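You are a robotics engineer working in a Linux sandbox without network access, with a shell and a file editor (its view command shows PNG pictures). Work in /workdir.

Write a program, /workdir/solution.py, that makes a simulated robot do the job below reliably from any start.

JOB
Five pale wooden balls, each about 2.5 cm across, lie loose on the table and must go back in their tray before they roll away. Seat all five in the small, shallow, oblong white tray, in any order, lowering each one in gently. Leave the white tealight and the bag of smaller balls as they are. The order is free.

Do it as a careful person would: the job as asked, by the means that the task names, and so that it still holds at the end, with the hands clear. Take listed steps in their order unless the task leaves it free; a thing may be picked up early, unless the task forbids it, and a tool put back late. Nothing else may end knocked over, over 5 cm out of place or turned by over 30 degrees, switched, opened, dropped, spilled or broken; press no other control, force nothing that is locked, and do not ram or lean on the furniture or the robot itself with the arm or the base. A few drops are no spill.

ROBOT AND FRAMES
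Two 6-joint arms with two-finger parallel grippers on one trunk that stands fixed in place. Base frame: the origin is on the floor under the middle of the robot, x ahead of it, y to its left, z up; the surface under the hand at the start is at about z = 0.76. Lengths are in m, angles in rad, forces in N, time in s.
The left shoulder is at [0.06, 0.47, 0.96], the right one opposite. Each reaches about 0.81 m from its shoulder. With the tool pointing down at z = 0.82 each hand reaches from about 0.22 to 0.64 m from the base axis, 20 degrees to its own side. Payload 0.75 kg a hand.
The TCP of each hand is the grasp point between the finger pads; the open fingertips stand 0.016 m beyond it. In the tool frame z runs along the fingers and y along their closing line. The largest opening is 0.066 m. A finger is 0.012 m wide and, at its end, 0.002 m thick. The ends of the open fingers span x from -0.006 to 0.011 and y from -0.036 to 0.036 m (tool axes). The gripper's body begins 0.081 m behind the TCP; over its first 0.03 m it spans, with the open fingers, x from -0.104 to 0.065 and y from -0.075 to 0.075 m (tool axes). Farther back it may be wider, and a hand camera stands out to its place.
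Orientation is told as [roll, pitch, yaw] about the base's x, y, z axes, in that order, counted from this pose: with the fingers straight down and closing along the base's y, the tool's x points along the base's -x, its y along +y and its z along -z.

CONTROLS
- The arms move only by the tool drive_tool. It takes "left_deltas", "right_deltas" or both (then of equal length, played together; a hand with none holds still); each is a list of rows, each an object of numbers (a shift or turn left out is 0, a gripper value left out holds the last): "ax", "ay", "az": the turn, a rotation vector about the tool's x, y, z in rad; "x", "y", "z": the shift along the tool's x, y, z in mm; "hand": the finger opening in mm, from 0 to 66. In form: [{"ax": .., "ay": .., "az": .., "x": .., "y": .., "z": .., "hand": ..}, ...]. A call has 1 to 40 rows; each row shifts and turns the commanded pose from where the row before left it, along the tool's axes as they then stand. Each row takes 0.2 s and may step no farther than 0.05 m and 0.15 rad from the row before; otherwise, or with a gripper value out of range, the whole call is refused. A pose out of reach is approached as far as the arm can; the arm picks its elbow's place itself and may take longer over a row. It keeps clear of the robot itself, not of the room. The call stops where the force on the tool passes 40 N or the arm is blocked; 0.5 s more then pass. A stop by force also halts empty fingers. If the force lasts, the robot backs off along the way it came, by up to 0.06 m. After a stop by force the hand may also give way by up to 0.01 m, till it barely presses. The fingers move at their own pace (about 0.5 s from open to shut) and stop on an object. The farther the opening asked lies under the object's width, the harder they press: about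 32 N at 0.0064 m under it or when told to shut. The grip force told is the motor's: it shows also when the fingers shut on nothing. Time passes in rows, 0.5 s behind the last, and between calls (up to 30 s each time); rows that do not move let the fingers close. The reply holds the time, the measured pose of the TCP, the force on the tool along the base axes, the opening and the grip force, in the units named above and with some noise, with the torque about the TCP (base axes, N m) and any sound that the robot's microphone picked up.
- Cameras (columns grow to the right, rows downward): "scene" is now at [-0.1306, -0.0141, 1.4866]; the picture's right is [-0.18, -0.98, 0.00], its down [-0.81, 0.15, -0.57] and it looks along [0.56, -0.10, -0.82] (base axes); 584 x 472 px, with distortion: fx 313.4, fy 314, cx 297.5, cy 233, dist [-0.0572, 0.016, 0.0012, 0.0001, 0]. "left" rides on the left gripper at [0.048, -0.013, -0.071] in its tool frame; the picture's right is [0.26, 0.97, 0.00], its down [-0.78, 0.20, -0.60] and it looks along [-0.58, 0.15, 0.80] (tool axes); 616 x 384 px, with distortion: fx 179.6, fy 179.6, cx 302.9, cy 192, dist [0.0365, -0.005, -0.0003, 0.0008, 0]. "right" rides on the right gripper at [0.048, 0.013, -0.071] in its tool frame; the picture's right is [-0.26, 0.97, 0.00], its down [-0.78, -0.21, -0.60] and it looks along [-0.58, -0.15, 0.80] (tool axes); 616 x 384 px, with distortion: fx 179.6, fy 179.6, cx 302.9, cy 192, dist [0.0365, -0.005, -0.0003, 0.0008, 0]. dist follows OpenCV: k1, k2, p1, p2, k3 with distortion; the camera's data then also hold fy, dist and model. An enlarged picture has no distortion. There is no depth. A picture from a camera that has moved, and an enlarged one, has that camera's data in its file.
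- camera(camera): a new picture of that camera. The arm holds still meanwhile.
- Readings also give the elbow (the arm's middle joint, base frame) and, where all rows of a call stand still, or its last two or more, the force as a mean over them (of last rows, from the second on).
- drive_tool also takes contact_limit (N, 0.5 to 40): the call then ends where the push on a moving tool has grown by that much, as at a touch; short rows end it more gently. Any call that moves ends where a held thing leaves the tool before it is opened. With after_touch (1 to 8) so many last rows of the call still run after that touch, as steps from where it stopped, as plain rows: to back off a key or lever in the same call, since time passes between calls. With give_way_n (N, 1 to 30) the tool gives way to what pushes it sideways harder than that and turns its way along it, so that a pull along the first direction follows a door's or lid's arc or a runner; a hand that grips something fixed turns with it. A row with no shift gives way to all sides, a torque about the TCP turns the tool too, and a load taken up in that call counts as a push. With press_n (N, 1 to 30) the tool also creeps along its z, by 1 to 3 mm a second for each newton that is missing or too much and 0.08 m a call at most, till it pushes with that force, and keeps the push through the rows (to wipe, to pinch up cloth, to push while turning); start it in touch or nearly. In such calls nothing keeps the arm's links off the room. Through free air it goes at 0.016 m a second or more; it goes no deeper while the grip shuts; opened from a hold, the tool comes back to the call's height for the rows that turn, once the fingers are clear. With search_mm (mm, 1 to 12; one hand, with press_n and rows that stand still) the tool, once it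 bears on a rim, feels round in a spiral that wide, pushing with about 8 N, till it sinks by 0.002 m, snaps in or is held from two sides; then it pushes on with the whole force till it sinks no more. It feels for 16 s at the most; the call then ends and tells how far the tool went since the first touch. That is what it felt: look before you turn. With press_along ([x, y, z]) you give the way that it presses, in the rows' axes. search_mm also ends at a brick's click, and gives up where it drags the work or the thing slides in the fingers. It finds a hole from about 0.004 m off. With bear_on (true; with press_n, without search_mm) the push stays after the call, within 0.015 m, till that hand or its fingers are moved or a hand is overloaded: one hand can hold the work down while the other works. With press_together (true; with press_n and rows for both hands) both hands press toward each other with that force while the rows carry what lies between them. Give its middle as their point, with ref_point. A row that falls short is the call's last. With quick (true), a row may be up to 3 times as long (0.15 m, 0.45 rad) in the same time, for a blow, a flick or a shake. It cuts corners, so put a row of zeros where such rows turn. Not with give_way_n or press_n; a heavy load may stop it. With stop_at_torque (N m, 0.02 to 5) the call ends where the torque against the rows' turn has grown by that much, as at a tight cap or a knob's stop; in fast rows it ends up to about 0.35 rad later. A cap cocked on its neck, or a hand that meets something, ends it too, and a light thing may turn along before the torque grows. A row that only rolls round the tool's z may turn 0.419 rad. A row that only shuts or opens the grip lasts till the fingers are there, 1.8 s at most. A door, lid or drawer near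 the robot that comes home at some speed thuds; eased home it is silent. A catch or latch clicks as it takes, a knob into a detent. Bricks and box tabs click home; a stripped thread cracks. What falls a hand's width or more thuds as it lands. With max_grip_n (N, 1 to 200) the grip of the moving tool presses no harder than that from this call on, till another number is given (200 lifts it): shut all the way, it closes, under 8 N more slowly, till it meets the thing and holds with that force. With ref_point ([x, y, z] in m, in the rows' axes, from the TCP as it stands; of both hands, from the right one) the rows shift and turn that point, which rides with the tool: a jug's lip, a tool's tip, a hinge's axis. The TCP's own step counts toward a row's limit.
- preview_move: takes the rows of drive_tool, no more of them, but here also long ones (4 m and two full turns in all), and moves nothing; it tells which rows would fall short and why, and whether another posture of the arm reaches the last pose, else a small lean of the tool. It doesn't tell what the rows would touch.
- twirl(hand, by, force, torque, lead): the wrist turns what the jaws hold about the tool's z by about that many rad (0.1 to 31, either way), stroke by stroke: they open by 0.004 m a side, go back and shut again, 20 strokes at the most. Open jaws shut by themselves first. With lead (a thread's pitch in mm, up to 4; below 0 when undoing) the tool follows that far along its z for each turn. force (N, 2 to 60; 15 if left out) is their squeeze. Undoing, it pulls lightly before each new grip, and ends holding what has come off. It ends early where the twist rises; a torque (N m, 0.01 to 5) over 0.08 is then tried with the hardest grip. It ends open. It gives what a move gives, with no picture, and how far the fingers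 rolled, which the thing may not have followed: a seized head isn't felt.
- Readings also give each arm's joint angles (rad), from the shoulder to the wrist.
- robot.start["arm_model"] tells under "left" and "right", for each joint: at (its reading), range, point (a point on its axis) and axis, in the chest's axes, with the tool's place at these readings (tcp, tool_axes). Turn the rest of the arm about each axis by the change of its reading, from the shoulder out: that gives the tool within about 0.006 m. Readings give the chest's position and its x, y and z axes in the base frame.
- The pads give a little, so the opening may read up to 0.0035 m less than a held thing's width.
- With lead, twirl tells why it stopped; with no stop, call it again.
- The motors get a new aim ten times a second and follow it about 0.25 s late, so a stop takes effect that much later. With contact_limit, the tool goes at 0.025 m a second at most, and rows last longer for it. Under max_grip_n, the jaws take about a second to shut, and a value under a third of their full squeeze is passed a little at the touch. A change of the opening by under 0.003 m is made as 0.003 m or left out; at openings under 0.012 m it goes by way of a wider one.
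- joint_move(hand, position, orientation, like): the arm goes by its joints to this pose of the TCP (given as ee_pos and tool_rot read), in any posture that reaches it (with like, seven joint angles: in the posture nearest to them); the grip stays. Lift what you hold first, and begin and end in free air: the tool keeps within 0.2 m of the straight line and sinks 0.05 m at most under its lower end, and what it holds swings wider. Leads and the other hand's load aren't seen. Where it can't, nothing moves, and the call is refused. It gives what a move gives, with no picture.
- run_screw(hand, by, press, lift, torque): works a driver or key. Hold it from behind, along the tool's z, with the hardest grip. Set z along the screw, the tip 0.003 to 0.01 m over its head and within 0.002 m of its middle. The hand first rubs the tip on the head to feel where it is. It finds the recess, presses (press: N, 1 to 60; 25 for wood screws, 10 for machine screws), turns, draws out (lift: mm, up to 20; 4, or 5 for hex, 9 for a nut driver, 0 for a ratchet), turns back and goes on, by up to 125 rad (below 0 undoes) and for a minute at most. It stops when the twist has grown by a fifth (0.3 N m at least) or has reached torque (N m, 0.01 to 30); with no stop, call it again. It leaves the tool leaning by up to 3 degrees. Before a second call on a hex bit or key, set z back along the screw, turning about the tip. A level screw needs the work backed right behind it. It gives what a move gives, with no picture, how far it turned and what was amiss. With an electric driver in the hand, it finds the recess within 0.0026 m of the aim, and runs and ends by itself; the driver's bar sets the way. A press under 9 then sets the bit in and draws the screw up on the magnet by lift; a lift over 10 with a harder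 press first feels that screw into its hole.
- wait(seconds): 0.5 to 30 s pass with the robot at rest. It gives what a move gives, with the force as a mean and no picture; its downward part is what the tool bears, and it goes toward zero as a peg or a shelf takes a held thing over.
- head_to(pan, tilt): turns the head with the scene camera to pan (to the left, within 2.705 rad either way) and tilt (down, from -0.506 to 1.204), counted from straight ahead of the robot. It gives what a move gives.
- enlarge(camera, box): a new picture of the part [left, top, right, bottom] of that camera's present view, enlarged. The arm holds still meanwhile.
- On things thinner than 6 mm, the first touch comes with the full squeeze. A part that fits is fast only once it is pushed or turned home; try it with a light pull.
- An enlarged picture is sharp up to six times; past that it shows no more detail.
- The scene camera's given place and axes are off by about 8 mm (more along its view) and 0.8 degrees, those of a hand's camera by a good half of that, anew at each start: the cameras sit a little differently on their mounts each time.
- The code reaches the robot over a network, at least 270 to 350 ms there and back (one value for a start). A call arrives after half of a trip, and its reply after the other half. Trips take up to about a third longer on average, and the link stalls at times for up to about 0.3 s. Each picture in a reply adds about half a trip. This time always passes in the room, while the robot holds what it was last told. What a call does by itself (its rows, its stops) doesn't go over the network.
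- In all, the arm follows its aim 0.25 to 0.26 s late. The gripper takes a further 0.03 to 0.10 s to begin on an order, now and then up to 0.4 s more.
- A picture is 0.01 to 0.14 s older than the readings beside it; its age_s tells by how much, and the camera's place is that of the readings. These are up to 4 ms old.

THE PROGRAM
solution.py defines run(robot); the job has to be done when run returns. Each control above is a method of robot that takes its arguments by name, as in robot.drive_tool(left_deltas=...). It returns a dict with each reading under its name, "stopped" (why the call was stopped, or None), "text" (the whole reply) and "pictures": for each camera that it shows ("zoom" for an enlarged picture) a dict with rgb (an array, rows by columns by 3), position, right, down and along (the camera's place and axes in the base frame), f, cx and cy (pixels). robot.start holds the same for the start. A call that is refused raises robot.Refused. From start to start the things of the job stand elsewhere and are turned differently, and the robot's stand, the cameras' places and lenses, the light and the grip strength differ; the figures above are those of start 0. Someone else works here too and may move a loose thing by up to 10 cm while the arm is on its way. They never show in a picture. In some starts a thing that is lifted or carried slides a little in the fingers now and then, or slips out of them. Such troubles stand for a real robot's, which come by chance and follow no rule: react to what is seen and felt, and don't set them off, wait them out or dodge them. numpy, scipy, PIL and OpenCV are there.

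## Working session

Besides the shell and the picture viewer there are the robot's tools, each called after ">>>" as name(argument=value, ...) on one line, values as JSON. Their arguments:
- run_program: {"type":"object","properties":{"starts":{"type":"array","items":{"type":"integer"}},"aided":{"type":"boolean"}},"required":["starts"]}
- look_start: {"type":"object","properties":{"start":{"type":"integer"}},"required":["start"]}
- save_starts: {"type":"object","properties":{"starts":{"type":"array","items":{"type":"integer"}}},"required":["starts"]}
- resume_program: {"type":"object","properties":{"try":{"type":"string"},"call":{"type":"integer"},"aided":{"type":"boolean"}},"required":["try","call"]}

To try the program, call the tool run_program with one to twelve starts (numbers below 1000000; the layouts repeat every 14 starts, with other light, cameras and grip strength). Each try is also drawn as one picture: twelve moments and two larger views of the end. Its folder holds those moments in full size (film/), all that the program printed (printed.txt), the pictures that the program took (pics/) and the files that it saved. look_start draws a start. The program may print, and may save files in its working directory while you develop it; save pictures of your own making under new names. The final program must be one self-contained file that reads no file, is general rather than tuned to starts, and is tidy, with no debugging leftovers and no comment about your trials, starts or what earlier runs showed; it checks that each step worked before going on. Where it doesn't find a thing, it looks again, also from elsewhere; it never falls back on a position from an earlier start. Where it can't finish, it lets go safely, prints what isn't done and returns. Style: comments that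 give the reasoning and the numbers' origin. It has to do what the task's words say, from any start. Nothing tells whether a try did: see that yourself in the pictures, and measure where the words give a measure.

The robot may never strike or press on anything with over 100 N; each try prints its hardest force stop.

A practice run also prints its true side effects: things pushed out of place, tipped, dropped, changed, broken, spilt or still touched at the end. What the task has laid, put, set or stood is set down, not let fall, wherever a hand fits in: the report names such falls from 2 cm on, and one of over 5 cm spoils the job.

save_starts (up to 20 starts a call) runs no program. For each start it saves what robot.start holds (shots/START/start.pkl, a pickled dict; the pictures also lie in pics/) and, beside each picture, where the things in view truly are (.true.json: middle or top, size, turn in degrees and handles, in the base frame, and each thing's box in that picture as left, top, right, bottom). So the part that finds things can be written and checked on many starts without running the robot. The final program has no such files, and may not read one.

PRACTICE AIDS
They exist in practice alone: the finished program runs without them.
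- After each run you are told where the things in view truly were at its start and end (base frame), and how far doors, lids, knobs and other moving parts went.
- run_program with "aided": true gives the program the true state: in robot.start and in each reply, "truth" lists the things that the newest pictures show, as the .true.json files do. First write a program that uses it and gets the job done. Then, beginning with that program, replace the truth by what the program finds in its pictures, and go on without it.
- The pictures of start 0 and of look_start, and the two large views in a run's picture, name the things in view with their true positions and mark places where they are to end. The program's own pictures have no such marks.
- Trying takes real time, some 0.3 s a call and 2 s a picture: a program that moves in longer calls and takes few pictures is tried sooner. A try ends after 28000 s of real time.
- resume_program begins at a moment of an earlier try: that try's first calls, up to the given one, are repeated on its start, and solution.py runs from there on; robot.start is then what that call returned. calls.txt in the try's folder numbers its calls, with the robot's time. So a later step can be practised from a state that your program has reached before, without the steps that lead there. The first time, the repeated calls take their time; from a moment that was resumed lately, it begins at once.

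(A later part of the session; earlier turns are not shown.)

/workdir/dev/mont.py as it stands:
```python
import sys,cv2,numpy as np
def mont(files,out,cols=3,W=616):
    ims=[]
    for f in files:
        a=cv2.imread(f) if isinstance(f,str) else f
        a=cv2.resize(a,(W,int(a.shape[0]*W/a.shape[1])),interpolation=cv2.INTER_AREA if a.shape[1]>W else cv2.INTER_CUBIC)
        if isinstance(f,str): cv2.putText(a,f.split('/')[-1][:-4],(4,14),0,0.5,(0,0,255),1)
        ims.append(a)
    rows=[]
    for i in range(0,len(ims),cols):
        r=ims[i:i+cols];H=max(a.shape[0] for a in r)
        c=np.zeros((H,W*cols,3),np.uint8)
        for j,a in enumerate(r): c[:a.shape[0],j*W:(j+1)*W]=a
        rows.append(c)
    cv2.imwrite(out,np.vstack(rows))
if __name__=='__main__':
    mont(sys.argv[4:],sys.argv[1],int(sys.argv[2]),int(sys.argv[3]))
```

View /workdir/dev/b.png

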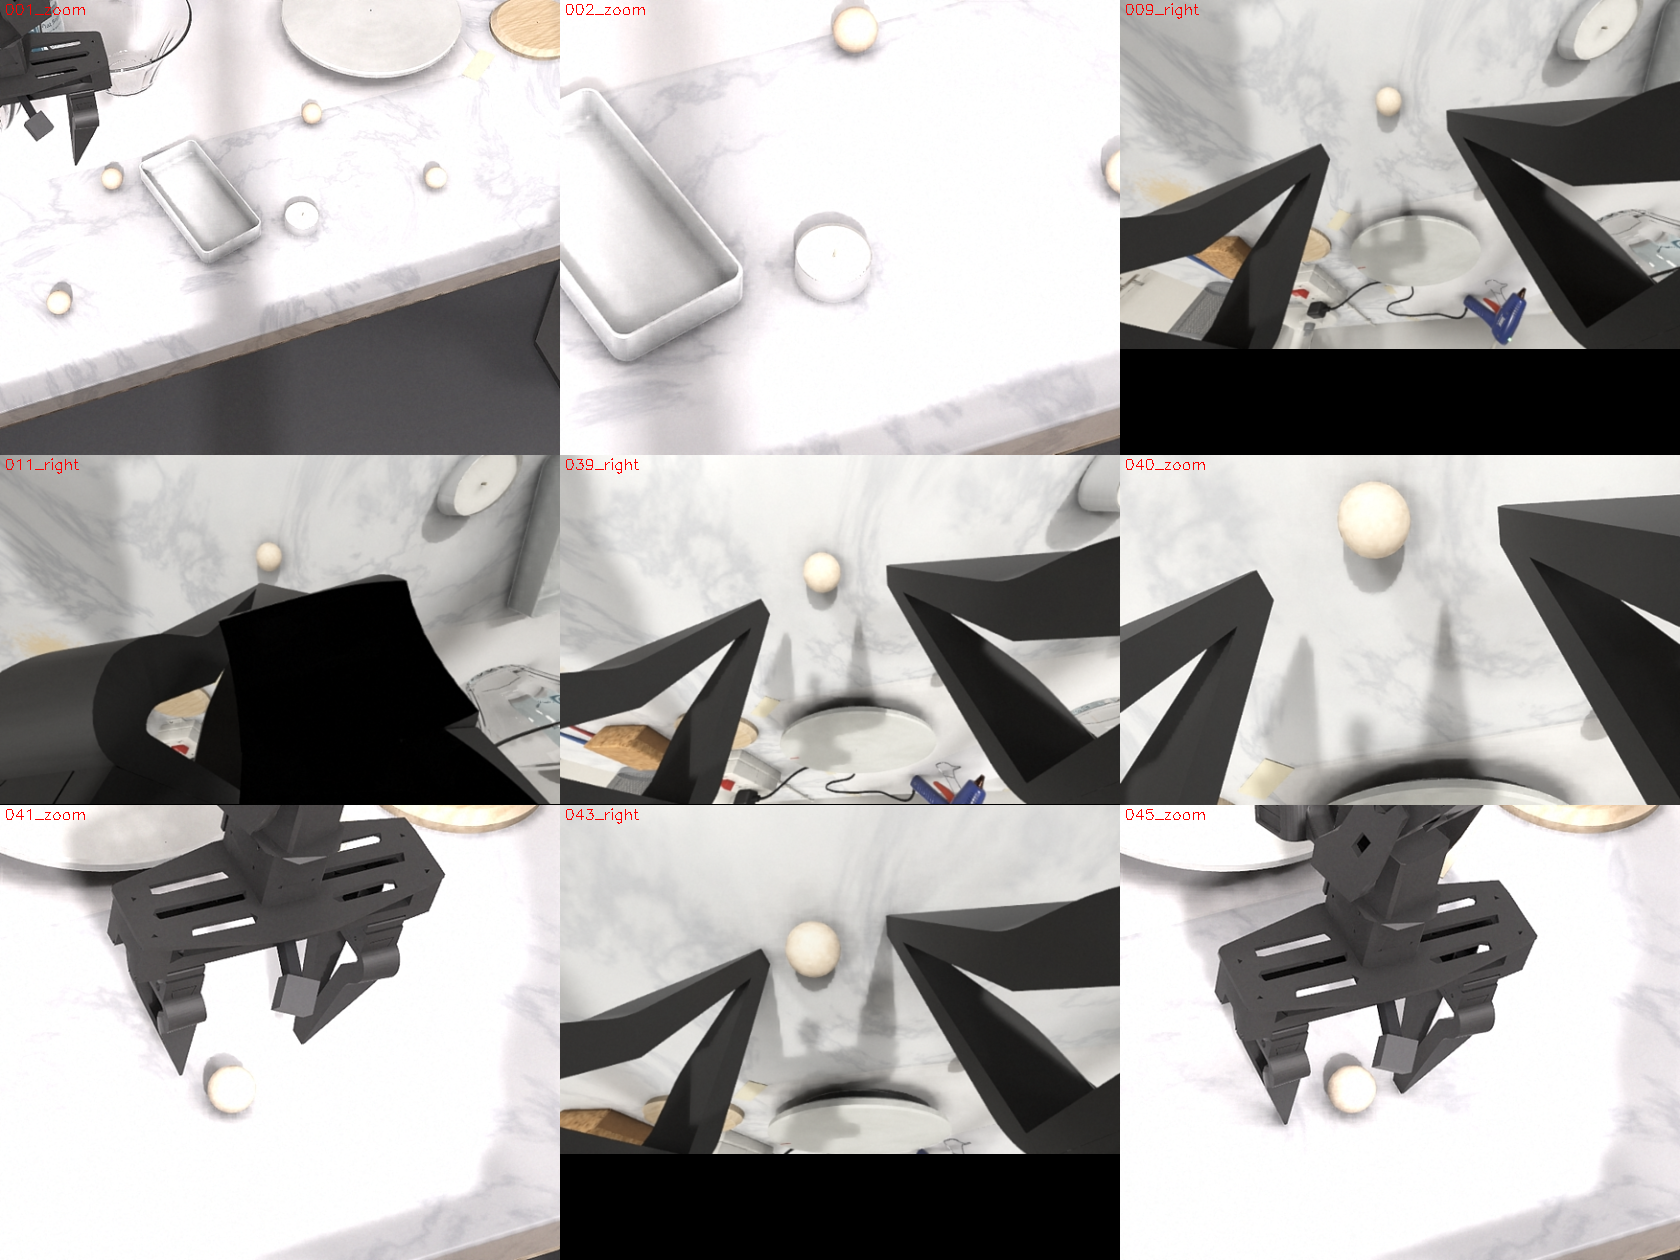

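```bash
cd /workdir; cat > dev/cams.py <<'E'
import pickle,numpy as np,sys
from scipy.spatial.transform import Rotation as Rot
np.set_printoptions(precision=3,suppress=True,linewidth=200)
R0=np.diag([-1.,1,-1])
def pose(r,h): return np.array(r[h+'_ee_pos']), Rot.from_euler('xyz',r[h+'_tool_rot']).as_matrix()@R0
for i in range(20):
    s=pickle.load(open(f'shots/{i}/start.pkl','rb'))
    o=[]
    for h in('left','right'):
        p,R=pose(s,h);c=s['pictures'][h]
        o+=[R.T@(c['position']-p)*1000,R.T@c['along']]
    print(i,*o,c['f'],c['cx'],c['cy'],c['dist'])
E
python3 dev/cams.py; python3 dev/mont.py dev/a.png 4 420 shots/{1,2,3,4,5,6,8,9,10,11,12,13,14,15,16,17,18,19}/pics/000_right.png
```

```text
0 [ 48.194 -12.555 -70.52 ] [-0.577  0.153  0.803] [ 47.825  12.778 -72.111] [-0.577 -0.153  0.802] 179.6 302.9 192.0 [ 0.036 -0.005 -0.     0.001  0.   ]
1 [ 48.626 -12.609 -70.641] [-0.577  0.152  0.803] [ 48.582  12.396 -72.162] [-0.577 -0.154  0.802] 179.6 302.9 192.0 [ 0.036 -0.005 -0.     0.001  0.   ]
2 [ 48.265 -12.564 -70.18 ] [-0.578  0.152  0.802] [ 48.451  12.795 -72.258] [-0.579 -0.154  0.801] 179.6 302.9 192.0 [ 0.036 -0.005 -0.     0.001  0.   ]
3 [ 47.808 -13.09  -70.507] [-0.578  0.153  0.802] [ 47.579  12.789 -72.16 ] [-0.577 -0.153  0.803] 179.6 302.9 192.0 [ 0.036 -0.005 -0.     0.001  0.   ]
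4 [ 48.379 -12.751 -70.478] [-0.576  0.154  0.803] [ 48.179  12.494 -72.306] [-0.575 -0.152  0.804] 179.6 302.9 192.0 [ 0.036 -0.005 -0.     0.001  0.   ]
5 [ 48.135 -12.955 -70.53 ] [-0.576  0.153  0.803] [ 47.823  12.191 -71.96 ] [-0.575 -0.153  0.804] 179.6 302.9 192.0 [ 0.036 -0.005 -0.     0.001  0.   ]
6 [ 47.893 -12.998 -70.433] [-0.577  0.151  0.803] [ 47.681  12.506 -72.219] [-0.577 -0.153  0.803] 179.6 302.9 192.0 [ 0.036 -0.005 -0.     0.001  0.   ]
7 [ 48.608 -12.253 -70.67 ] [-0.576  0.153  0.803] [ 49.915  12.914 -71.106] [-0.575 -0.153  0.804] 179.6 302.9 192.0 [ 0.036 -0.005 -0.     0.001  0.   ]
8 [ 47.61  -13.058 -70.695] [-0.578  0.151  0.802] [ 47.701  12.169 -72.552] [-0.577 -0.154  0.802] 179.6 302.9 192.0 [ 0.036 -0.005 -0.     0.001  0.   ]
9 [ 47.438 -12.848 -70.582] [-0.576  0.154  0.803] [ 47.662  13.045 -72.23 ] [-0.577 -0.152  0.803] 179.6 302.9 192.0 [ 0.036 -0.005 -0.     0.001  0.   ]
10 [ 46.595 -11.749 -68.643] [-0.577  0.153  0.802] [ 47.903  13.095 -71.857] [-0.577 -0.152  0.803] 179.6 302.9 192.0 [ 0.036 -0.005 -0.     0.001  0.   ]
11 [ 47.505 -12.493 -70.104] [-0.576  0.154  0.803] [ 47.678  12.747 -71.986] [-0.576 -0.152  0.803] 179.6 302.9 192.0 [ 0.036 -0.005 -0.     0.001  0.   ]
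12 [ 47.969 -12.318 -70.706] [-0.576  0.154  0.803] [ 48.047  12.783 -71.802] [-0.576 -0.152  0.803] 179.6 302.9 192.0 [ 0.036 -0.005 -0.     0.001  0.   ]
13 [ 44.269 -11.496 -65.81 ] [-0.577  0.152  0.803] [ 47.875  12.707 -71.711] [-0.576 -0.153  0.803] 179.6 302.9 192.0 [ 0.036 -0.005 -0.     0.001  0.   ]
14 [ 48.294 -12.355 -70.517] [-0.576  0.152  0.803] [ 48.511  12.548 -72.119] [-0.577 -0.154  0.802] 179.6 302.9 192.0 [ 0.036 -0.005 -0.     0.001  0.   ]
15 [ 47.625 -13.405 -70.757] [-0.577  0.153  0.803] [ 47.635  12.651 -71.988] [-0.576 -0.153  0.803] 179.6 302.9 192.0 [ 0.036 -0.005 -0.     0.001  0.   ]
16 [ 48.008 -12.451 -70.425] [-0.577  0.154  0.802] [ 48.023  13.135 -72.037] [-0.578 -0.152  0.802] 179.6 302.9 192.0 [ 0.036 -0.005 -0.     0.001  0.   ]
17 [ 48.026 -12.902 -70.553] [-0.577  0.154  0.802] [ 47.833  12.605 -71.905] [-0.577 -0.152  0.803] 179.6 302.9 192.0 [ 0.036 -0.005 -0.     0.001  0.   ]
18 [ 48.137 -12.952 -70.73 ] [-0.576  0.153  0.803] [ 47.936  12.444 -71.96 ] [-0.576 -0.151  0.804] 179.6 302.9 192.0 [ 0.036 -0.005 -0.     0.001  0.   ]
19 [ 47.568 -12.846 -70.728] [-0.576  0.154  0.803] [ 47.676  12.746 -72.038] [-0.577 -0.152  0.802] 179.6 302.9 192.0 [ 0.036 -0.005 -0.     0.001  0.   ]
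```

View /workdir/dev/a.png

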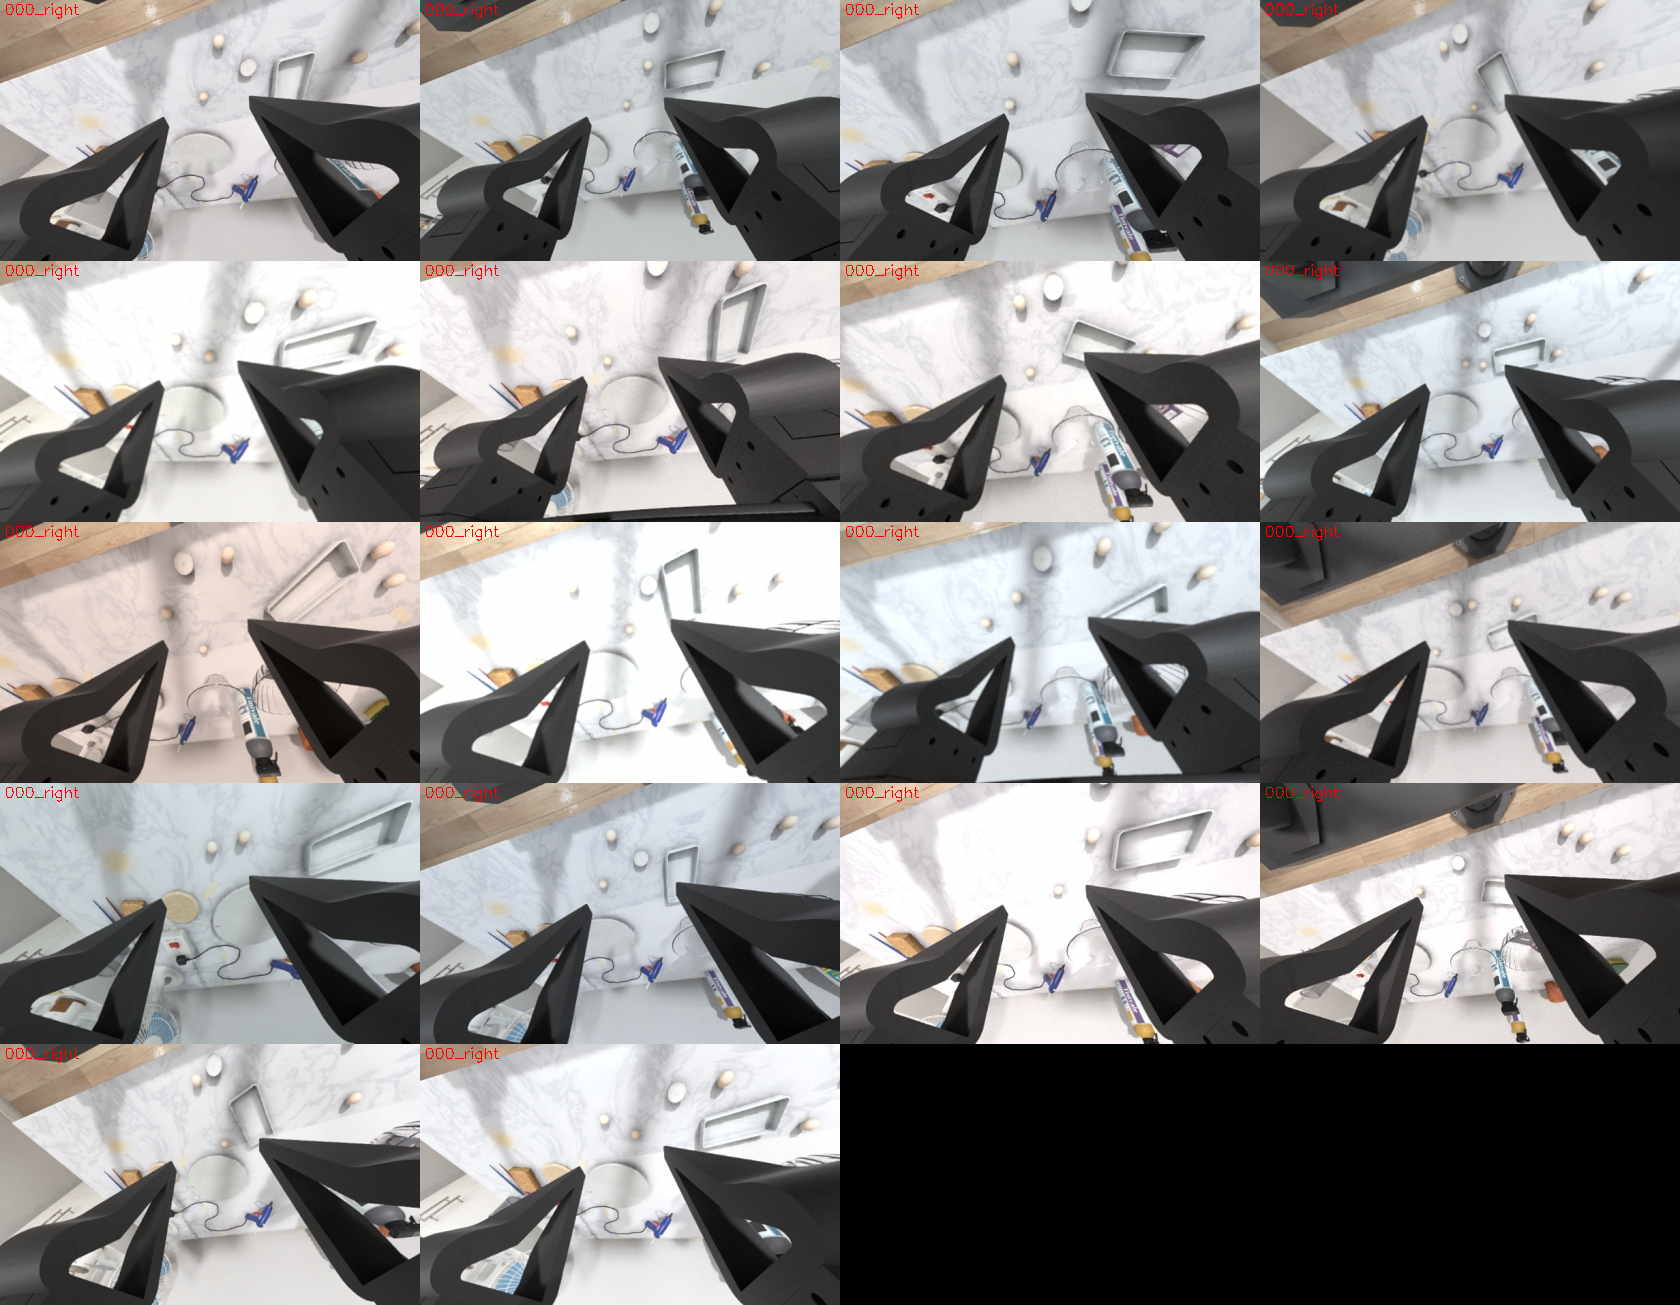

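```bash
cd /workdir; cat > solution.py <<'E'
import numpy as np, pickle
from scipy.spatial.transform import Rotation as Rot
R0=np.diag([-1.,1,-1])
LOG=[]
def pose(r,h): return np.array(r[h+'_ee_pos']), Rot.from_euler('xyz',r[h+'_tool_rot']).as_matrix()@R0
def rows(p,R,q,Q,step=0.03,turn=0.12,hand=None):
    rv=Rot.from_matrix(R.T@Q).as_rotvec()
    n=max(1,int(np.ceil(max(np.linalg.norm(q-p)/step,np.linalg.norm(rv)/turn))))
    out=[]
    for i in range(n):
        Ri=R@Rot.from_rotvec(rv*i/n).as_matrix()
        d=Ri.T@(q-p)/n*1000
        o=dict(x=d[0],y=d[1],z=d[2],ax=rv[0]/n,ay=rv[1]/n,az=rv[2]/n)
        if hand is not None:o['hand']=hand
        out.append({k:float(v) for k,v in o.items()})
    return out
def proj(p,P):
    d=P-p['position']; x=d@p['right'];y=d@p['down'];z=d@p['along']
    return np.array([p['f']*x/z+p['cx'],p['f']*y/z+p['cy']])
def run(robot):
    r=robot.start; LOG.append(('start',{},r,r,''))
    def call(name,tag='',**k):
        nonlocal r
        x=getattr(robot,name)(**k)
        if 'right_ee_pos' in x: r=x
        LOG.append((name,k,x,r,tag))
        if 'right_ee_pos' in x: print(len(LOG)-1,name,tag,x.get('clock'), x.get('right_ee_pos'),x.get('right_tool_rot'),x.get('right_wrist_force'),x.get('right_gripper_width'),x.get('right_grip_force'),x.get('stopped'))
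        return x
    cmd={h:pose(r,h) for h in('left','right')}
    def go(h,q,Q,step=0.03,**k):
        x=call('drive_tool',**{h+'_deltas':rows(*cmd[h],np.array(q),Q,step)},**k); cmd[h]=(np.array(q),Q); return x
    balls=[t['centre'] for t in r['truth'] if t['name']=='large wooden ball']
    tray=[t for t in r['truth'] if t['name']=='ball tray'][0]
    go('left',[0.3,0.45,1.0],R0); go('right',[0.3,-0.45,1.0],R0)
    for h in('left','right'):
        for w in (66,45):
            call('drive_tool',**{h+'_deltas':[{'hand':w}]})
            call('enlarge',f'tips_{h}_{w}',camera=h,box=[203,100,403,225])
    call('head_to',pan=0.,tilt=0.95)
    sc=call('camera','scene',camera='scene')['pictures']['scene']
    for y in(0.3,-0.05,-0.4):
        u=proj(sc,np.array([0.42,y,0.76]));w=sc['f']*0.31
        call('enlarge','tile',camera='scene',box=[int(u[0]-w),int(u[1]-w*.8),int(u[0]+w),int(u[1]+w*.8)])
    sh=np.array([0.06,-0.47])
    b=np.array(min(balls,key=lambda b:np.hypot(b[0]-.4,b[1]+.3)))
    az=np.arctan2(*(b[:2]-sh)[::-1])
    Q=Rot.from_euler('ZY',[az,-0.17]).as_matrix()@R0
    for dz in(0.12,0.07,0.04,0.02):
        go('right',b+[0,0,dz],Q)
        call('camera','hover',camera='right')
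        call('enlarge','hoverz',camera='right',box=[203,70,403,195])
    go('right',b+[0,0,0.12],Q)
    t=np.array(tray['centre']);az=np.arctan2(*(t[:2]-sh)[::-1])
    yaw=np.radians(tray['yaw']);yaw=az+(yaw-az+np.pi/2)%np.pi-np.pi/2
    Q=Rot.from_rotvec(-0.3*np.array([-np.sin(az),np.cos(az),0])).as_matrix()@Rot.from_euler('Z',yaw).as_matrix()@R0
    call('drive_tool',right_deltas=[{'hand':25}])
    for dz in(0.12,0.07,0.04):
        go('right',t+[0,0,dz],Q)
        call('camera','tray',camera='right')
    u=proj(sc,t+[0,0,.02]);w=sc['f']*0.16
    call('enlarge','trayscene',camera='scene',box=[int(u[0]-w),int(u[1]-w*.8),int(u[0]+w),int(u[1]+w*.8)])
    go('right',t+[0,0,0.15],Q)
    pickle.dump(LOG,open('log.pkl','wb'))
E
```

```text
(no output)
```

>>> run_program(starts=[0,5,7,11], aided=true)

```text
start 0: the program ran to its end; ended at 36 s after 37 calls; force stops 0; side effects: none; picture: runs/003_start0/film.png
truly, at the start (base frame, m): large wooden ball middle [0.405, -0.022, 0.772], turned 171.0 degrees; ball tray middle [0.467, -0.144, 0.772], turned 102.0 degrees; large wooden ball middle [0.342, 0.213, 0.772], turned -72.0 degrees; large wooden ball middle [0.404, -0.352, 0.772], turned 118.0 degrees; large wooden ball middle [0.407, -0.421, 0.772], turned 95.0 degrees; large wooden ball middle [0.255, -0.09, 0.772], turned 32.0 degrees; tealight middle [0.285, -0.223, 0.768], turned -90.0 degrees; turntable plate middle [0.628, -0.342, 0.782], turned to 0.0 degrees (shut 0.0, open 360.0); flared bowl middle [0.64, -0.01, 0.807], turned -90.0 degrees; round wooden plaque middle [0.55, -0.55, 0.766], turned -70.0 degrees; black can trigger middle [0.721, 0.113, 0.96], turned to -0.0 degrees (shut 0.0, open 17.0); ribbed bowl middle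 [0.638, 0.202, 0.804], turned -90.0 degrees; black spray paint can middle [0.726, 0.083, 0.874], turned -81.0 degrees; bag of wooden balls middle [0.646, 0.223, 0.776], its own corners [[0.58, 0.18, 0.774], [0.643, 0.145, 0.77], [0.707, 0.253, 0.802], [0.643, 0.289, 0.805]], 86% lying open
truly, at the end (base frame, m): large wooden ball middle [0.405, -0.022, 0.772], turned 171.0 degrees; ball tray middle [0.467, -0.144, 0.772], turned 102.0 degrees; large wooden ball middle [0.342, 0.213, 0.772], turned -72.0 degrees; large wooden ball middle [0.404, -0.352, 0.772], turned 118.0 degrees; large wooden ball middle [0.407, -0.421, 0.772], turned 95.0 degrees; large wooden ball middle [0.255, -0.09, 0.772], turned 32.0 degrees; tealight middle [0.285, -0.223, 0.768], turned -90.0 degrees; flared bowl middle [0.64, -0.01, 0.807], turned -90.0 degrees; turntable plate middle [0.628, -0.342, 0.782], turned to 0.0 degrees (shut 0.0, open 360.0); black spray paint can middle [0.726, 0.083, 0.874], turned -81.0 degrees; black can trigger middle [0.721, 0.113, 0.96], turned to -0.0 degrees (shut 0.0, open 17.0); sheet of paper middle [0.839, -0.14, 0.762], its own corners [[0.802, -0.018, 0.775], [0.711, -0.122, 0.76], [0.873, -0.265, 0.76], [0.963, -0.162, 0.777]], 100% lying open; wire stand middle [0.844, -0.179, 0.775], turned to -0.0 degrees (shut 0.0, open 60.0); ribbed bowl middle [0.638, 0.202, 0.804], turned -90.0 degrees; glue gun middle [0.863, -0.197, 0.79], turned -45.0 degrees; bag of wooden balls middle [0.646, 0.223, 0.776], its own corners [[0.58, 0.18, 0.774], [0.643, 0.145, 0.77], [0.707, 0.253, 0.802], [0.643, 0.289, 0.805]], 86% lying open
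truly, parts that move: turntable plate turns from 0 (shut) to 360 (open) degrees: 0 at the start, 0 to 0 on the way, 0 at the end; black can trigger turns from 0 (shut) to 17 (open) degrees: -0 at the start, -0 to -0 on the way, -0 at the end; outlet switch turns from -14 (shut) to 14 (open) degrees: 14 at the start, 14 to 14 on the way, 14 at the end; wire stand turns from 0 (shut) to 60 (open) degrees: -0 at the start, -0 to -0 on the way, -0 at the end; glue gun trigger turns from 0 (shut) to 18 (open) degrees: -0 at the start, -0 to -0 on the way, -0 at the end
1 drive_tool  3.5 [0.3733, -0.3235, 0.9978] [-0.003, 0.009, 0.002] [0.8, -0.1, 0.6] 0.0661 0.1 None
2 drive_tool  5.3 [0.3045, -0.449, 0.9982] [0.004, 0.004, 0.004] [11.7, 1.1, 2.7] 0.0661 0.0 None
3 drive_tool  6.3 [0.3038, -0.4501, 0.998] [0.006, 0.005, 0.002] [12.0, 2.9, 1.5] 0.0661 0.1 None
5 drive_tool  8.1 [0.3034, -0.4502, 0.9978] [0.005, 0.005, 0.0] [11.3, 2.5, 0.7] 0.0661 0.1 None
7 drive_tool  9.5 [0.3033, -0.45, 0.9974] [0.005, 0.005, 0.0] [11.3, 1.0, 0.8] 0.0661 0.0 None
9 drive_tool  11.1 [0.3026, -0.4496, 0.9973] [0.007, 0.009, 0.0] [10.1, 1.4, -0.8] 0.0449 0.0 None
11 head_to  13.0 [0.3024, -0.4497, 0.9973] [0.007, 0.009, 0.0] [8.3, 1.6, -1.6] 0.0449 0.1 None
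16 drive_tool  16.7 [0.4025, -0.355, 0.8943] [0.005, -0.169, 0.317] [-10.1, -5.1, 0.8] 0.0449 0.0 None
19 drive_tool  18.8 [0.4089, -0.352, 0.8483] [0.003, -0.183, 0.323] [2.4, 1.3, 6.0] 0.0449 0.0 None
22 drive_tool  20.8 [0.4089, -0.3516, 0.8186] [0.003, -0.183, 0.325] [2.0, 2.0, 6.6] 0.0449 0.1 None
25 drive_tool  22.6 [0.409, -0.3517, 0.7985] [0.003, -0.183, 0.325] [2.8, 0.4, 5.3] 0.0449 0.0 None
28 drive_tool  25.1 [0.401, -0.3521, 0.8811] [0.003, -0.146, 0.328] [1.1, -0.9, -8.8] 0.0449 0.1 None
29 drive_tool  26.3 [0.4008, -0.3517, 0.8823] [-0.002, -0.147, 0.33] [2.7, -0.8, -8.6] 0.0249 0.0 None
30 drive_tool  29.7 [0.4669, -0.1481, 0.8944] [-0.272, -0.128, 1.794] [-12.4, -10.9, -0.4] 0.0249 0.0 None
32 drive_tool  31.4 [0.4691, -0.145, 0.8494] [-0.279, -0.131, 1.799] [1.7, 1.7, 5.6] 0.0249 0.1 None
34 drive_tool  33.0 [0.4696, -0.1441, 0.8192] [-0.277, -0.133, 1.799] [2.6, 1.2, 5.6] 0.0249 0.1 None
37 drive_tool  35.5 [0.4668, -0.1471, 0.901] [-0.237, -0.112, 1.794] [0.4, 0.2, -8.6] 0.0249 0.1 None

start 5: the program ran to its end; ended at 36 s after 37 calls; force stops 0; side effects: none; picture: runs/003_start5/film.png
truly, at the start (base frame, m): large wooden ball middle [0.477, 0.149, 0.772], turned -23.0 degrees; ball tray middle [0.449, 0.002, 0.772], turned 98.0 degrees; large wooden ball middle [0.379, 0.173, 0.772], turned 131.0 degrees; large wooden ball middle [0.431, -0.241, 0.772], turned 48.0 degrees; large wooden ball middle [0.38, -0.313, 0.772], turned -67.0 degrees; large wooden ball middle [0.351, -0.051, 0.772], turned -39.0 degrees; tealight middle [0.354, -0.14, 0.768], turned -90.0 degrees; turntable plate middle [0.628, -0.342, 0.782], turned to 0.0 degrees (shut 0.0, open 360.0); black can trigger middle [0.721, 0.113,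 0.96], turned to -0.0 degrees (shut 0.0, open 17.0); flared bowl middle [0.64, -0.01, 0.807], turned -90.0 degrees; ribbed bowl middle [0.638, 0.202, 0.804], turned -90.0 degrees; bag of wooden balls middle [0.646, 0.222, 0.776], its own corners [[0.58, 0.18, 0.774], [0.643, 0.145, 0.77], [0.707, 0.253, 0.802], [0.643, 0.289, 0.805]], 86% lying open; black spray paint can middle [0.726, 0.082, 0.874], turned -81.0 degrees; round wooden plaque middle [0.55, -0.55, 0.766], turned -70.0 degrees
truly, at the end (base frame, m): large wooden ball middle [0.477, 0.149, 0.772], turned -23.0 degrees; ball tray middle [0.449, 0.002, 0.772], turned 98.0 degrees; large wooden ball middle [0.379, 0.173, 0.772], turned 131.0 degrees; large wooden ball middle [0.431, -0.241, 0.772], turned 48.0 degrees; large wooden ball middle [0.38, -0.313, 0.772], turned -67.0 degrees; large wooden ball middle [0.351, -0.051, 0.772], turned -39.0 degrees; flared bowl middle [0.64, -0.01, 0.807], turned -90.0 degrees; tealight middle [0.354, -0.14, 0.768], turned -90.0 degrees; black spray paint can middle [0.726, 0.082, 0.874], turned -81.0 degrees; ribbed bowl middle [0.638, 0.202, 0.804], turned -90.0 degrees; black can trigger middle [0.721, 0.113, 0.96], turned to -0.0 degrees (shut 0.0, open 17.0); bag of wooden balls middle [0.646, 0.222, 0.776], its own corners [[0.58, 0.18, 0.774], [0.643, 0.145, 0.77], [0.707, 0.253, 0.802], [0.643, 0.289, 0.805]], 86% lying open; turntable plate middle [0.628, -0.342, 0.782], turned to 0.0 degrees (shut 0.0, open 360.0); sheet of paper middle [0.839, -0.14, 0.762], its own corners [[0.802, -0.019, 0.775], [0.711, -0.122, 0.76], [0.873, -0.265, 0.76], [0.963, -0.162, 0.777]], 100% lying open
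truly, parts that move: turntable plate turns from 0 (shut) to 360 (open) degrees: 0 at the start, 0 to 0 on the way, 0 at the end; black can trigger turns from 0 (shut) to 17 (open) degrees: -0 at the start, -0 to -0 on the way, -0 at the end; outlet switch turns from -14 (shut) to 14 (open) degrees: 14 at the start, 14 to 14 on the way, 14 at the end; wire stand turns from 0 (shut) to 60 (open) degrees: -0 at the start, -0 to -0 on the way, -0 at the end
1 drive_tool  3.1 [0.3527, -0.2238, 0.996] [-0.007, 0.009, 0.002] [-0.3, -1.2, -0.1] 0.066 0.1 None
2 drive_tool  5.5 [0.302, -0.4482, 0.9991] [0.007, 0.004, 0.0] [11.4, 1.4, 1.0] 0.066 0.0 None
3 drive_tool  6.5 [0.3015, -0.449, 0.9993] [0.007, 0.004, -0.002] [9.9, 2.0, 1.0] 0.066 0.1 None
5 drive_tool  8.2 [0.3012, -0.4491, 0.9991] [0.007, 0.005, -0.002] [9.4, 1.9, 1.2] 0.066 0.0 None
7 drive_tool  9.6 [0.301, -0.449, 0.9991] [0.007, 0.005, -0.002] [9.3, 2.6, 0.0] 0.066 0.1 None
9 drive_tool  11.2 [0.3008, -0.4489, 0.9991] [0.014, 0.005, -0.003] [5.4, 1.6, -0.6] 0.0451 0.0 None
11 head_to  13.1 [0.3007, -0.449, 0.9991] [0.014, 0.005, -0.003] [5.1, 1.5, -1.6] 0.0451 0.0 None
16 drive_tool  17.1 [0.3771, -0.3156, 0.8951] [0.007, -0.167, 0.443] [-9.1, -4.6, 1.7] 0.0451 0.0 None
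19 drive_tool  19.2 [0.3832, -0.312, 0.8491] [0.007, -0.182, 0.449] [1.9, 0.1, 5.7] 0.0451 0.1 None
22 drive_tool  21.3 [0.3837, -0.3112, 0.8185] [0.005, -0.181, 0.449] [1.8, 0.8, 6.5] 0.0451 0.2 None
25 drive_tool  23.2 [0.3838, -0.3111, 0.7985] [0.005, -0.182, 0.45] [2.1, -0.2, 5.8] 0.0451 0.2 None
28 drive_tool  25.9 [0.3764, -0.3142, 0.8833] [0.006, -0.148, 0.452] [1.1, -0.7, -8.2] 0.0451 0.0 None
29 drive_tool  27.1 [0.3766, -0.3141, 0.8849] [0.006, -0.15, 0.452] [1.9, 1.4, -8.3] 0.025 0.1 None
30 drive_tool  30.1 [0.4503, -0.001, 0.8937] [-0.225, -0.199, 1.724] [-14.2, -17.7, -1.8] 0.025 0.0 None
32 drive_tool  31.8 [0.452, 0.0024, 0.8498] [-0.231, -0.205, 1.731] [2.3, 3.1, 5.4] 0.025 0.1 None
34 drive_tool  33.5 [0.4519, 0.0027, 0.819] [-0.231, -0.205, 1.731] [2.0, 2.2, 5.4] 0.025 0.1 None
37 drive_tool  36.0 [0.4493, -0.0012, 0.8969] [-0.195, -0.173, 1.724] [-0.3, 1.1, -7.5] 0.025 0.0 None

start 7: the program ran to its end; ended at 37 s after 37 calls; force stops 0; side effects: none; picture: runs/003_start7/film.png
truly, at the start (base frame, m): large wooden ball middle [0.471, -0.053, 0.772], turned 105.0 degrees; ball tray middle [0.409, -0.139, 0.772], turned 14.0 degrees; large wooden ball middle [0.452, 0.164, 0.772], turned -38.0 degrees; large wooden ball middle [0.492, -0.307, 0.772], turned 54.0 degrees; large wooden ball middle [0.352, -0.405, 0.772], turned -42.0 degrees; large wooden ball middle [0.327, 0.037, 0.772], turned 47.0 degrees; tealight middle [0.349, -0.24, 0.768], turned -90.0 degrees; ribbed bowl middle [0.638, 0.102, 0.804], turned -90.0 degrees; flared bowl middle [0.64, -0.11, 0.807], turned -90.0 degrees; turntable plate middle [0.628, -0.442, 0.782], turned to 0.0 degrees (shut 0.0, open 360.0); bag of wooden balls middle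 [0.646, 0.122, 0.776], its own corners [[0.58, 0.08, 0.774], [0.643, 0.045, 0.77], [0.707, 0.153, 0.802], [0.643, 0.189, 0.805]], 86% lying open; black can trigger middle [0.721, 0.013, 0.96], turned to -0.0 degrees (shut 0.0, open 17.0); black spray paint can middle [0.726, -0.018, 0.874], turned -81.0 degrees; round wooden plaque middle [0.55, -0.65, 0.766], turned -70.0 degrees
truly, at the end (base frame, m): large wooden ball middle [0.471, -0.053, 0.772], turned 105.0 degrees; ball tray middle [0.409, -0.139, 0.772], turned 14.0 degrees; large wooden ball middle [0.452, 0.164, 0.772], turned -38.0 degrees; large wooden ball middle [0.492, -0.307, 0.772], turned 54.0 degrees; large wooden ball middle [0.352, -0.405, 0.772], turned -42.0 degrees; large wooden ball middle [0.327, 0.037, 0.772], turned 47.0 degrees; tealight middle [0.349, -0.24, 0.768], turned -90.0 degrees; flared bowl middle [0.64, -0.11, 0.807], turned -90.0 degrees; black spray paint can middle [0.726, -0.018, 0.874], turned -81.0 degrees; ribbed bowl middle [0.638, 0.102, 0.804], turned -90.0 degrees; black can trigger middle [0.721, 0.013, 0.96], turned to -0.0 degrees (shut 0.0, open 17.0); bag of wooden balls middle [0.646, 0.122, 0.776], its own corners [[0.58, 0.08, 0.774], [0.643, 0.045, 0.77], [0.707, 0.153, 0.802], [0.643, 0.189, 0.805]], 86% lying open; turntable plate middle [0.628, -0.442, 0.782], turned to 0.0 degrees (shut 0.0, open 360.0)
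truly, parts that move: turntable plate turns from 0 (shut) to 360 (open) degrees: 0 at the start, 0 to 0 on the way, 0 at the end; black can trigger turns from 0 (shut) to 17 (open) degrees: -0 at the start, -0 to -0 on the way, -0 at the end; wire stand turns from 0 (shut) to 60 (open) degrees: -0 at the start, -0 to -0 on the way, -0 at the end; glue gun trigger turns from 0 (shut) to 18 (open) degrees: -0 at the start, -0 to -0 on the way, -0 at the end; loaded glue stick slides from 0 (shut) to 100 (open) mm: 30 at the start, 30 to 30 on the way, 30 at the end
1 drive_tool  3.7 [0.4259, -0.3508, 1.0609] [-0.005, 0.009, 0.002] [-0.7, 0.6, 0.1] 0.0659 0.1 None
2 drive_tool  5.8 [0.302, -0.4488, 0.9996] [0.0, 0.005, 0.002] [12.0, 1.8, 4.4] 0.0659 0.0 None
3 drive_tool  6.8 [0.3009, -0.4499, 0.9988] [0.001, 0.005, 0.0] [13.2, 1.8, 4.2] 0.0659 0.1 None
5 drive_tool  8.5 [0.3007, -0.45, 0.9986] [0.001, 0.005, 0.0] [11.3, 3.3, 2.7] 0.0659 0.0 None
7 drive_tool  10.0 [0.3005, -0.4501, 0.9985] [0.001, 0.005, 0.0] [11.4, 1.1, 3.3] 0.0659 0.1 None
9 drive_tool  11.8 [0.3004, -0.45, 0.9985] [0.001, 0.005, 0.0] [5.4, 0.3, -3.1] 0.045 0.1 None
11 head_to  13.7 [0.3003, -0.45, 0.9986] [0.001, 0.005, 0.0] [5.4, 1.0, -3.6] 0.045 0.0 None
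16 drive_tool  18.2 [0.4886, -0.3094, 0.8956] [0.0, -0.168, 0.356] [-13.4, -6.2, 1.2] 0.045 0.1 None
19 drive_tool  20.4 [0.4955, -0.3062, 0.8508] [0.0, -0.183, 0.359] [3.7, -0.2, 6.2] 0.045 0.1 None
22 drive_tool  22.5 [0.4953, -0.3058, 0.8203] [0.0, -0.183, 0.359] [3.5, 1.7, 6.0] 0.045 0.0 None
25 drive_tool  24.5 [0.4956, -0.306, 0.8002] [0.0, -0.183, 0.359] [4.1, 0.4, 6.0] 0.045 0.1 None
28 drive_tool  27.1 [0.4889, -0.308, 0.8759] [0.0, -0.138, 0.361] [-1.5, 0.1, -10.0] 0.045 0.1 None
29 drive_tool  28.3 [0.4892, -0.3081, 0.8776] [0.0, -0.138, 0.361] [3.5, 1.3, -8.2] 0.0248 0.1 None
30 drive_tool  30.6 [0.4082, -0.1436, 0.8856] [0.136, -0.246, 0.227] [-5.0, -6.4, -2.3] 0.0248 0.0 None
32 drive_tool  32.3 [0.4128, -0.1383, 0.8497] [0.152, -0.274, 0.223] [2.8, 2.3, 6.0] 0.0248 0.2 None
34 drive_tool  34.0 [0.4132, -0.1384, 0.8194] [0.154, -0.274, 0.221] [3.1, 1.7, 6.9] 0.0248 0.0 None
37 drive_tool  36.5 [0.4076, -0.1418, 0.9043] [0.129, -0.236, 0.228] [0.4, -0.2, -9.5] 0.0248 0.0 None

start 11: the program ran to its end; ended at 36 s after 37 calls; force stops 0; side effects: none; picture: runs/003_start11/film.png
truly, at the start (base frame, m): large wooden ball middle [0.435, 0.075, 0.772], turned 28.0 degrees; ball tray middle [0.4, -0.06, 0.772], turned 8.0 degrees; large wooden ball middle [0.434, 0.166, 0.772], turned 165.0 degrees; large wooden ball middle [0.463, -0.211, 0.772], turned -150.0 degrees; large wooden ball middle [0.323, -0.319, 0.772], turned 156.0 degrees; large wooden ball middle [0.278, 0.01, 0.772], turned 60.0 degrees; tealight middle [0.365, -0.14, 0.768], turned -90.0 degrees; black can trigger middle [0.721, 0.113, 0.96], turned to -0.0 degrees (shut 0.0, open 17.0); turntable plate middle [0.628, -0.342, 0.782], turned to 0.0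 degrees (shut 0.0, open 360.0); flared bowl middle [0.64, -0.01, 0.807], turned -90.0 degrees; ribbed bowl middle [0.638, 0.202, 0.804], turned -90.0 degrees; black spray paint can middle [0.726, 0.082, 0.874], turned -81.0 degrees; bag of wooden balls middle [0.646, 0.222, 0.776], its own corners [[0.58, 0.18, 0.774], [0.643, 0.145, 0.77], [0.707, 0.253, 0.802], [0.643, 0.289, 0.805]], 86% lying open
truly, at the end (base frame, m): large wooden ball middle [0.435, 0.075, 0.772], turned 28.0 degrees; ball tray middle [0.4, -0.06, 0.772], turned 8.0 degrees; large wooden ball middle [0.434, 0.166, 0.772], turned 165.0 degrees; large wooden ball middle [0.463, -0.211, 0.772], turned -150.0 degrees; large wooden ball middle [0.323, -0.319, 0.772], turned 156.0 degrees; large wooden ball middle [0.278, 0.01, 0.772], turned 60.0 degrees; tealight middle [0.365, -0.14, 0.768], turned -90.0 degrees; flared bowl middle [0.64, -0.01, 0.807], turned -90.0 degrees; black spray paint can middle [0.726, 0.082, 0.874], turned -81.0 degrees; black can trigger middle [0.721, 0.113, 0.96], turned to -0.0 degrees (shut 0.0, open 17.0); ribbed bowl middle [0.638, 0.202, 0.804], turned -90.0 degrees; turntable plate middle [0.628, -0.342, 0.782], turned to 0.0 degrees (shut 0.0, open 360.0); bag of wooden balls middle [0.646, 0.222, 0.776], its own corners [[0.58, 0.18, 0.774], [0.643, 0.145, 0.77], [0.707, 0.253, 0.802], [0.643, 0.289, 0.805]], 86% lying open
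truly, parts that move: black can trigger turns from 0 (shut) to 17 (open) degrees: -0 at the start, -0 to -0 on the way, -0 at the end; turntable plate turns from 0 (shut) to 360 (open) degrees: 0 at the start, 0 to 0 on the way, 0 at the end; outlet switch turns from -14 (shut) to 14 (open) degrees: 14 at the start, 14 to 14 on the way, 14 at the end
1 drive_tool  3.1 [0.3651, -0.2041, 1.0372] [-0.009, 0.007, 0.002] [0.5, -0.6, -1.1] 0.066 0.0 None
2 drive_tool  5.7 [0.3021, -0.4489, 0.998] [0.009, 0.011, 0.002] [14.3, 1.7, 4.5] 0.066 0.0 None
3 drive_tool  6.7 [0.3017, -0.4501, 0.9978] [0.009, 0.011, 0.0] [12.8, 1.8, 3.5] 0.066 0.0 None
5 drive_tool  8.4 [0.3014, -0.4502, 0.9976] [0.008, 0.012, -0.002] [12.4, 2.3, 3.3] 0.066 0.0 None
7 drive_tool  9.8 [0.3013, -0.4502, 0.9974] [0.01, 0.012, -0.002] [11.8, 1.4, 2.7] 0.066 0.1 None
9 drive_tool  11.5 [0.3013, -0.4497, 0.9976] [0.012, 0.007, -0.002] [13.4, 2.5, 3.6] 0.045 0.1 None
11 head_to  13.5 [0.301, -0.4497, 0.9974] [0.012, 0.007, -0.002] [12.6, 1.7, 3.5] 0.045 0.2 None
16 drive_tool  17.3 [0.3257, -0.3191, 0.8983] [0.007, -0.192, 0.511] [1.4, -0.1, 7.1] 0.045 0.1 None
19 drive_tool  19.4 [0.3271, -0.317, 0.8489] [0.005, -0.188, 0.517] [2.3, 0.4, 7.4] 0.045 0.1 None
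22 drive_tool  21.5 [0.3287, -0.3159, 0.8192] [0.005, -0.19, 0.517] [2.6, 1.3, 7.0] 0.045 0.0 None
25 drive_tool  23.4 [0.3284, -0.3162, 0.7983] [0.005, -0.19, 0.515] [2.8, 0.7, 7.0] 0.045 0.1 None
28 drive_tool  25.9 [0.3203, -0.3198, 0.8844] [0.007, -0.153, 0.524] [-0.1, 0.6, -10.8] 0.045 0.0 None
29 drive_tool  27.1 [0.3201, -0.3198, 0.8862] [0.005, -0.152, 0.524] [0.9, 0.0, -11.9] 0.0251 0.0 None
30 drive_tool  30.0 [0.3996, -0.0628, 0.8943] [0.208, -0.23, 0.122] [-11.2, -14.1, -1.4] 0.0251 0.0 None
32 drive_tool  31.6 [0.4026, -0.0586, 0.8508] [0.215, -0.236, 0.12] [3.3, 2.6, 5.9] 0.0251 0.0 None
34 drive_tool  33.3 [0.4031, -0.058, 0.821] [0.215, -0.236, 0.12] [3.2, 2.4, 5.5] 0.0251 0.0 None
37 drive_tool  35.8 [0.3984, -0.0627, 0.9027] [0.18, -0.197, 0.119] [0.7, -1.3, -9.3] 0.0251 0.1 None
```

```bash
cd /workdir; cat > dev/util.py <<'E'
import pickle,numpy as np,cv2,sys
sys.path.insert(0,'/workdir/dev')
from mont import mont
np.set_printoptions(precision=4,suppress=True,linewidth=200)
def load(run): return pickle.load(open(f'/workdir/runs/{run}/log.pkl','rb'))
def pic(e): return list(e[2]['pictures'].values())[0]
def bgr(p): return np.ascontiguousarray(p['rgb'][...,::-1])
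E
python3 - <<'E'
import sys; sys.path.insert(0,'dev')
from util import *
ims=[]
for s in (0,5,7,11):
    L=load(f'003_start{s}')
    g=lambda t:[bgr(pic(e)) for e in L if e[4]==t]
    ims+=[g('tips_left_66')[0],g('tips_right_45')[0],g('hoverz')[1],g('tray')[1]]
mont(ims,'dev/a.png',4,480)
E
```

```text
(no output)
```

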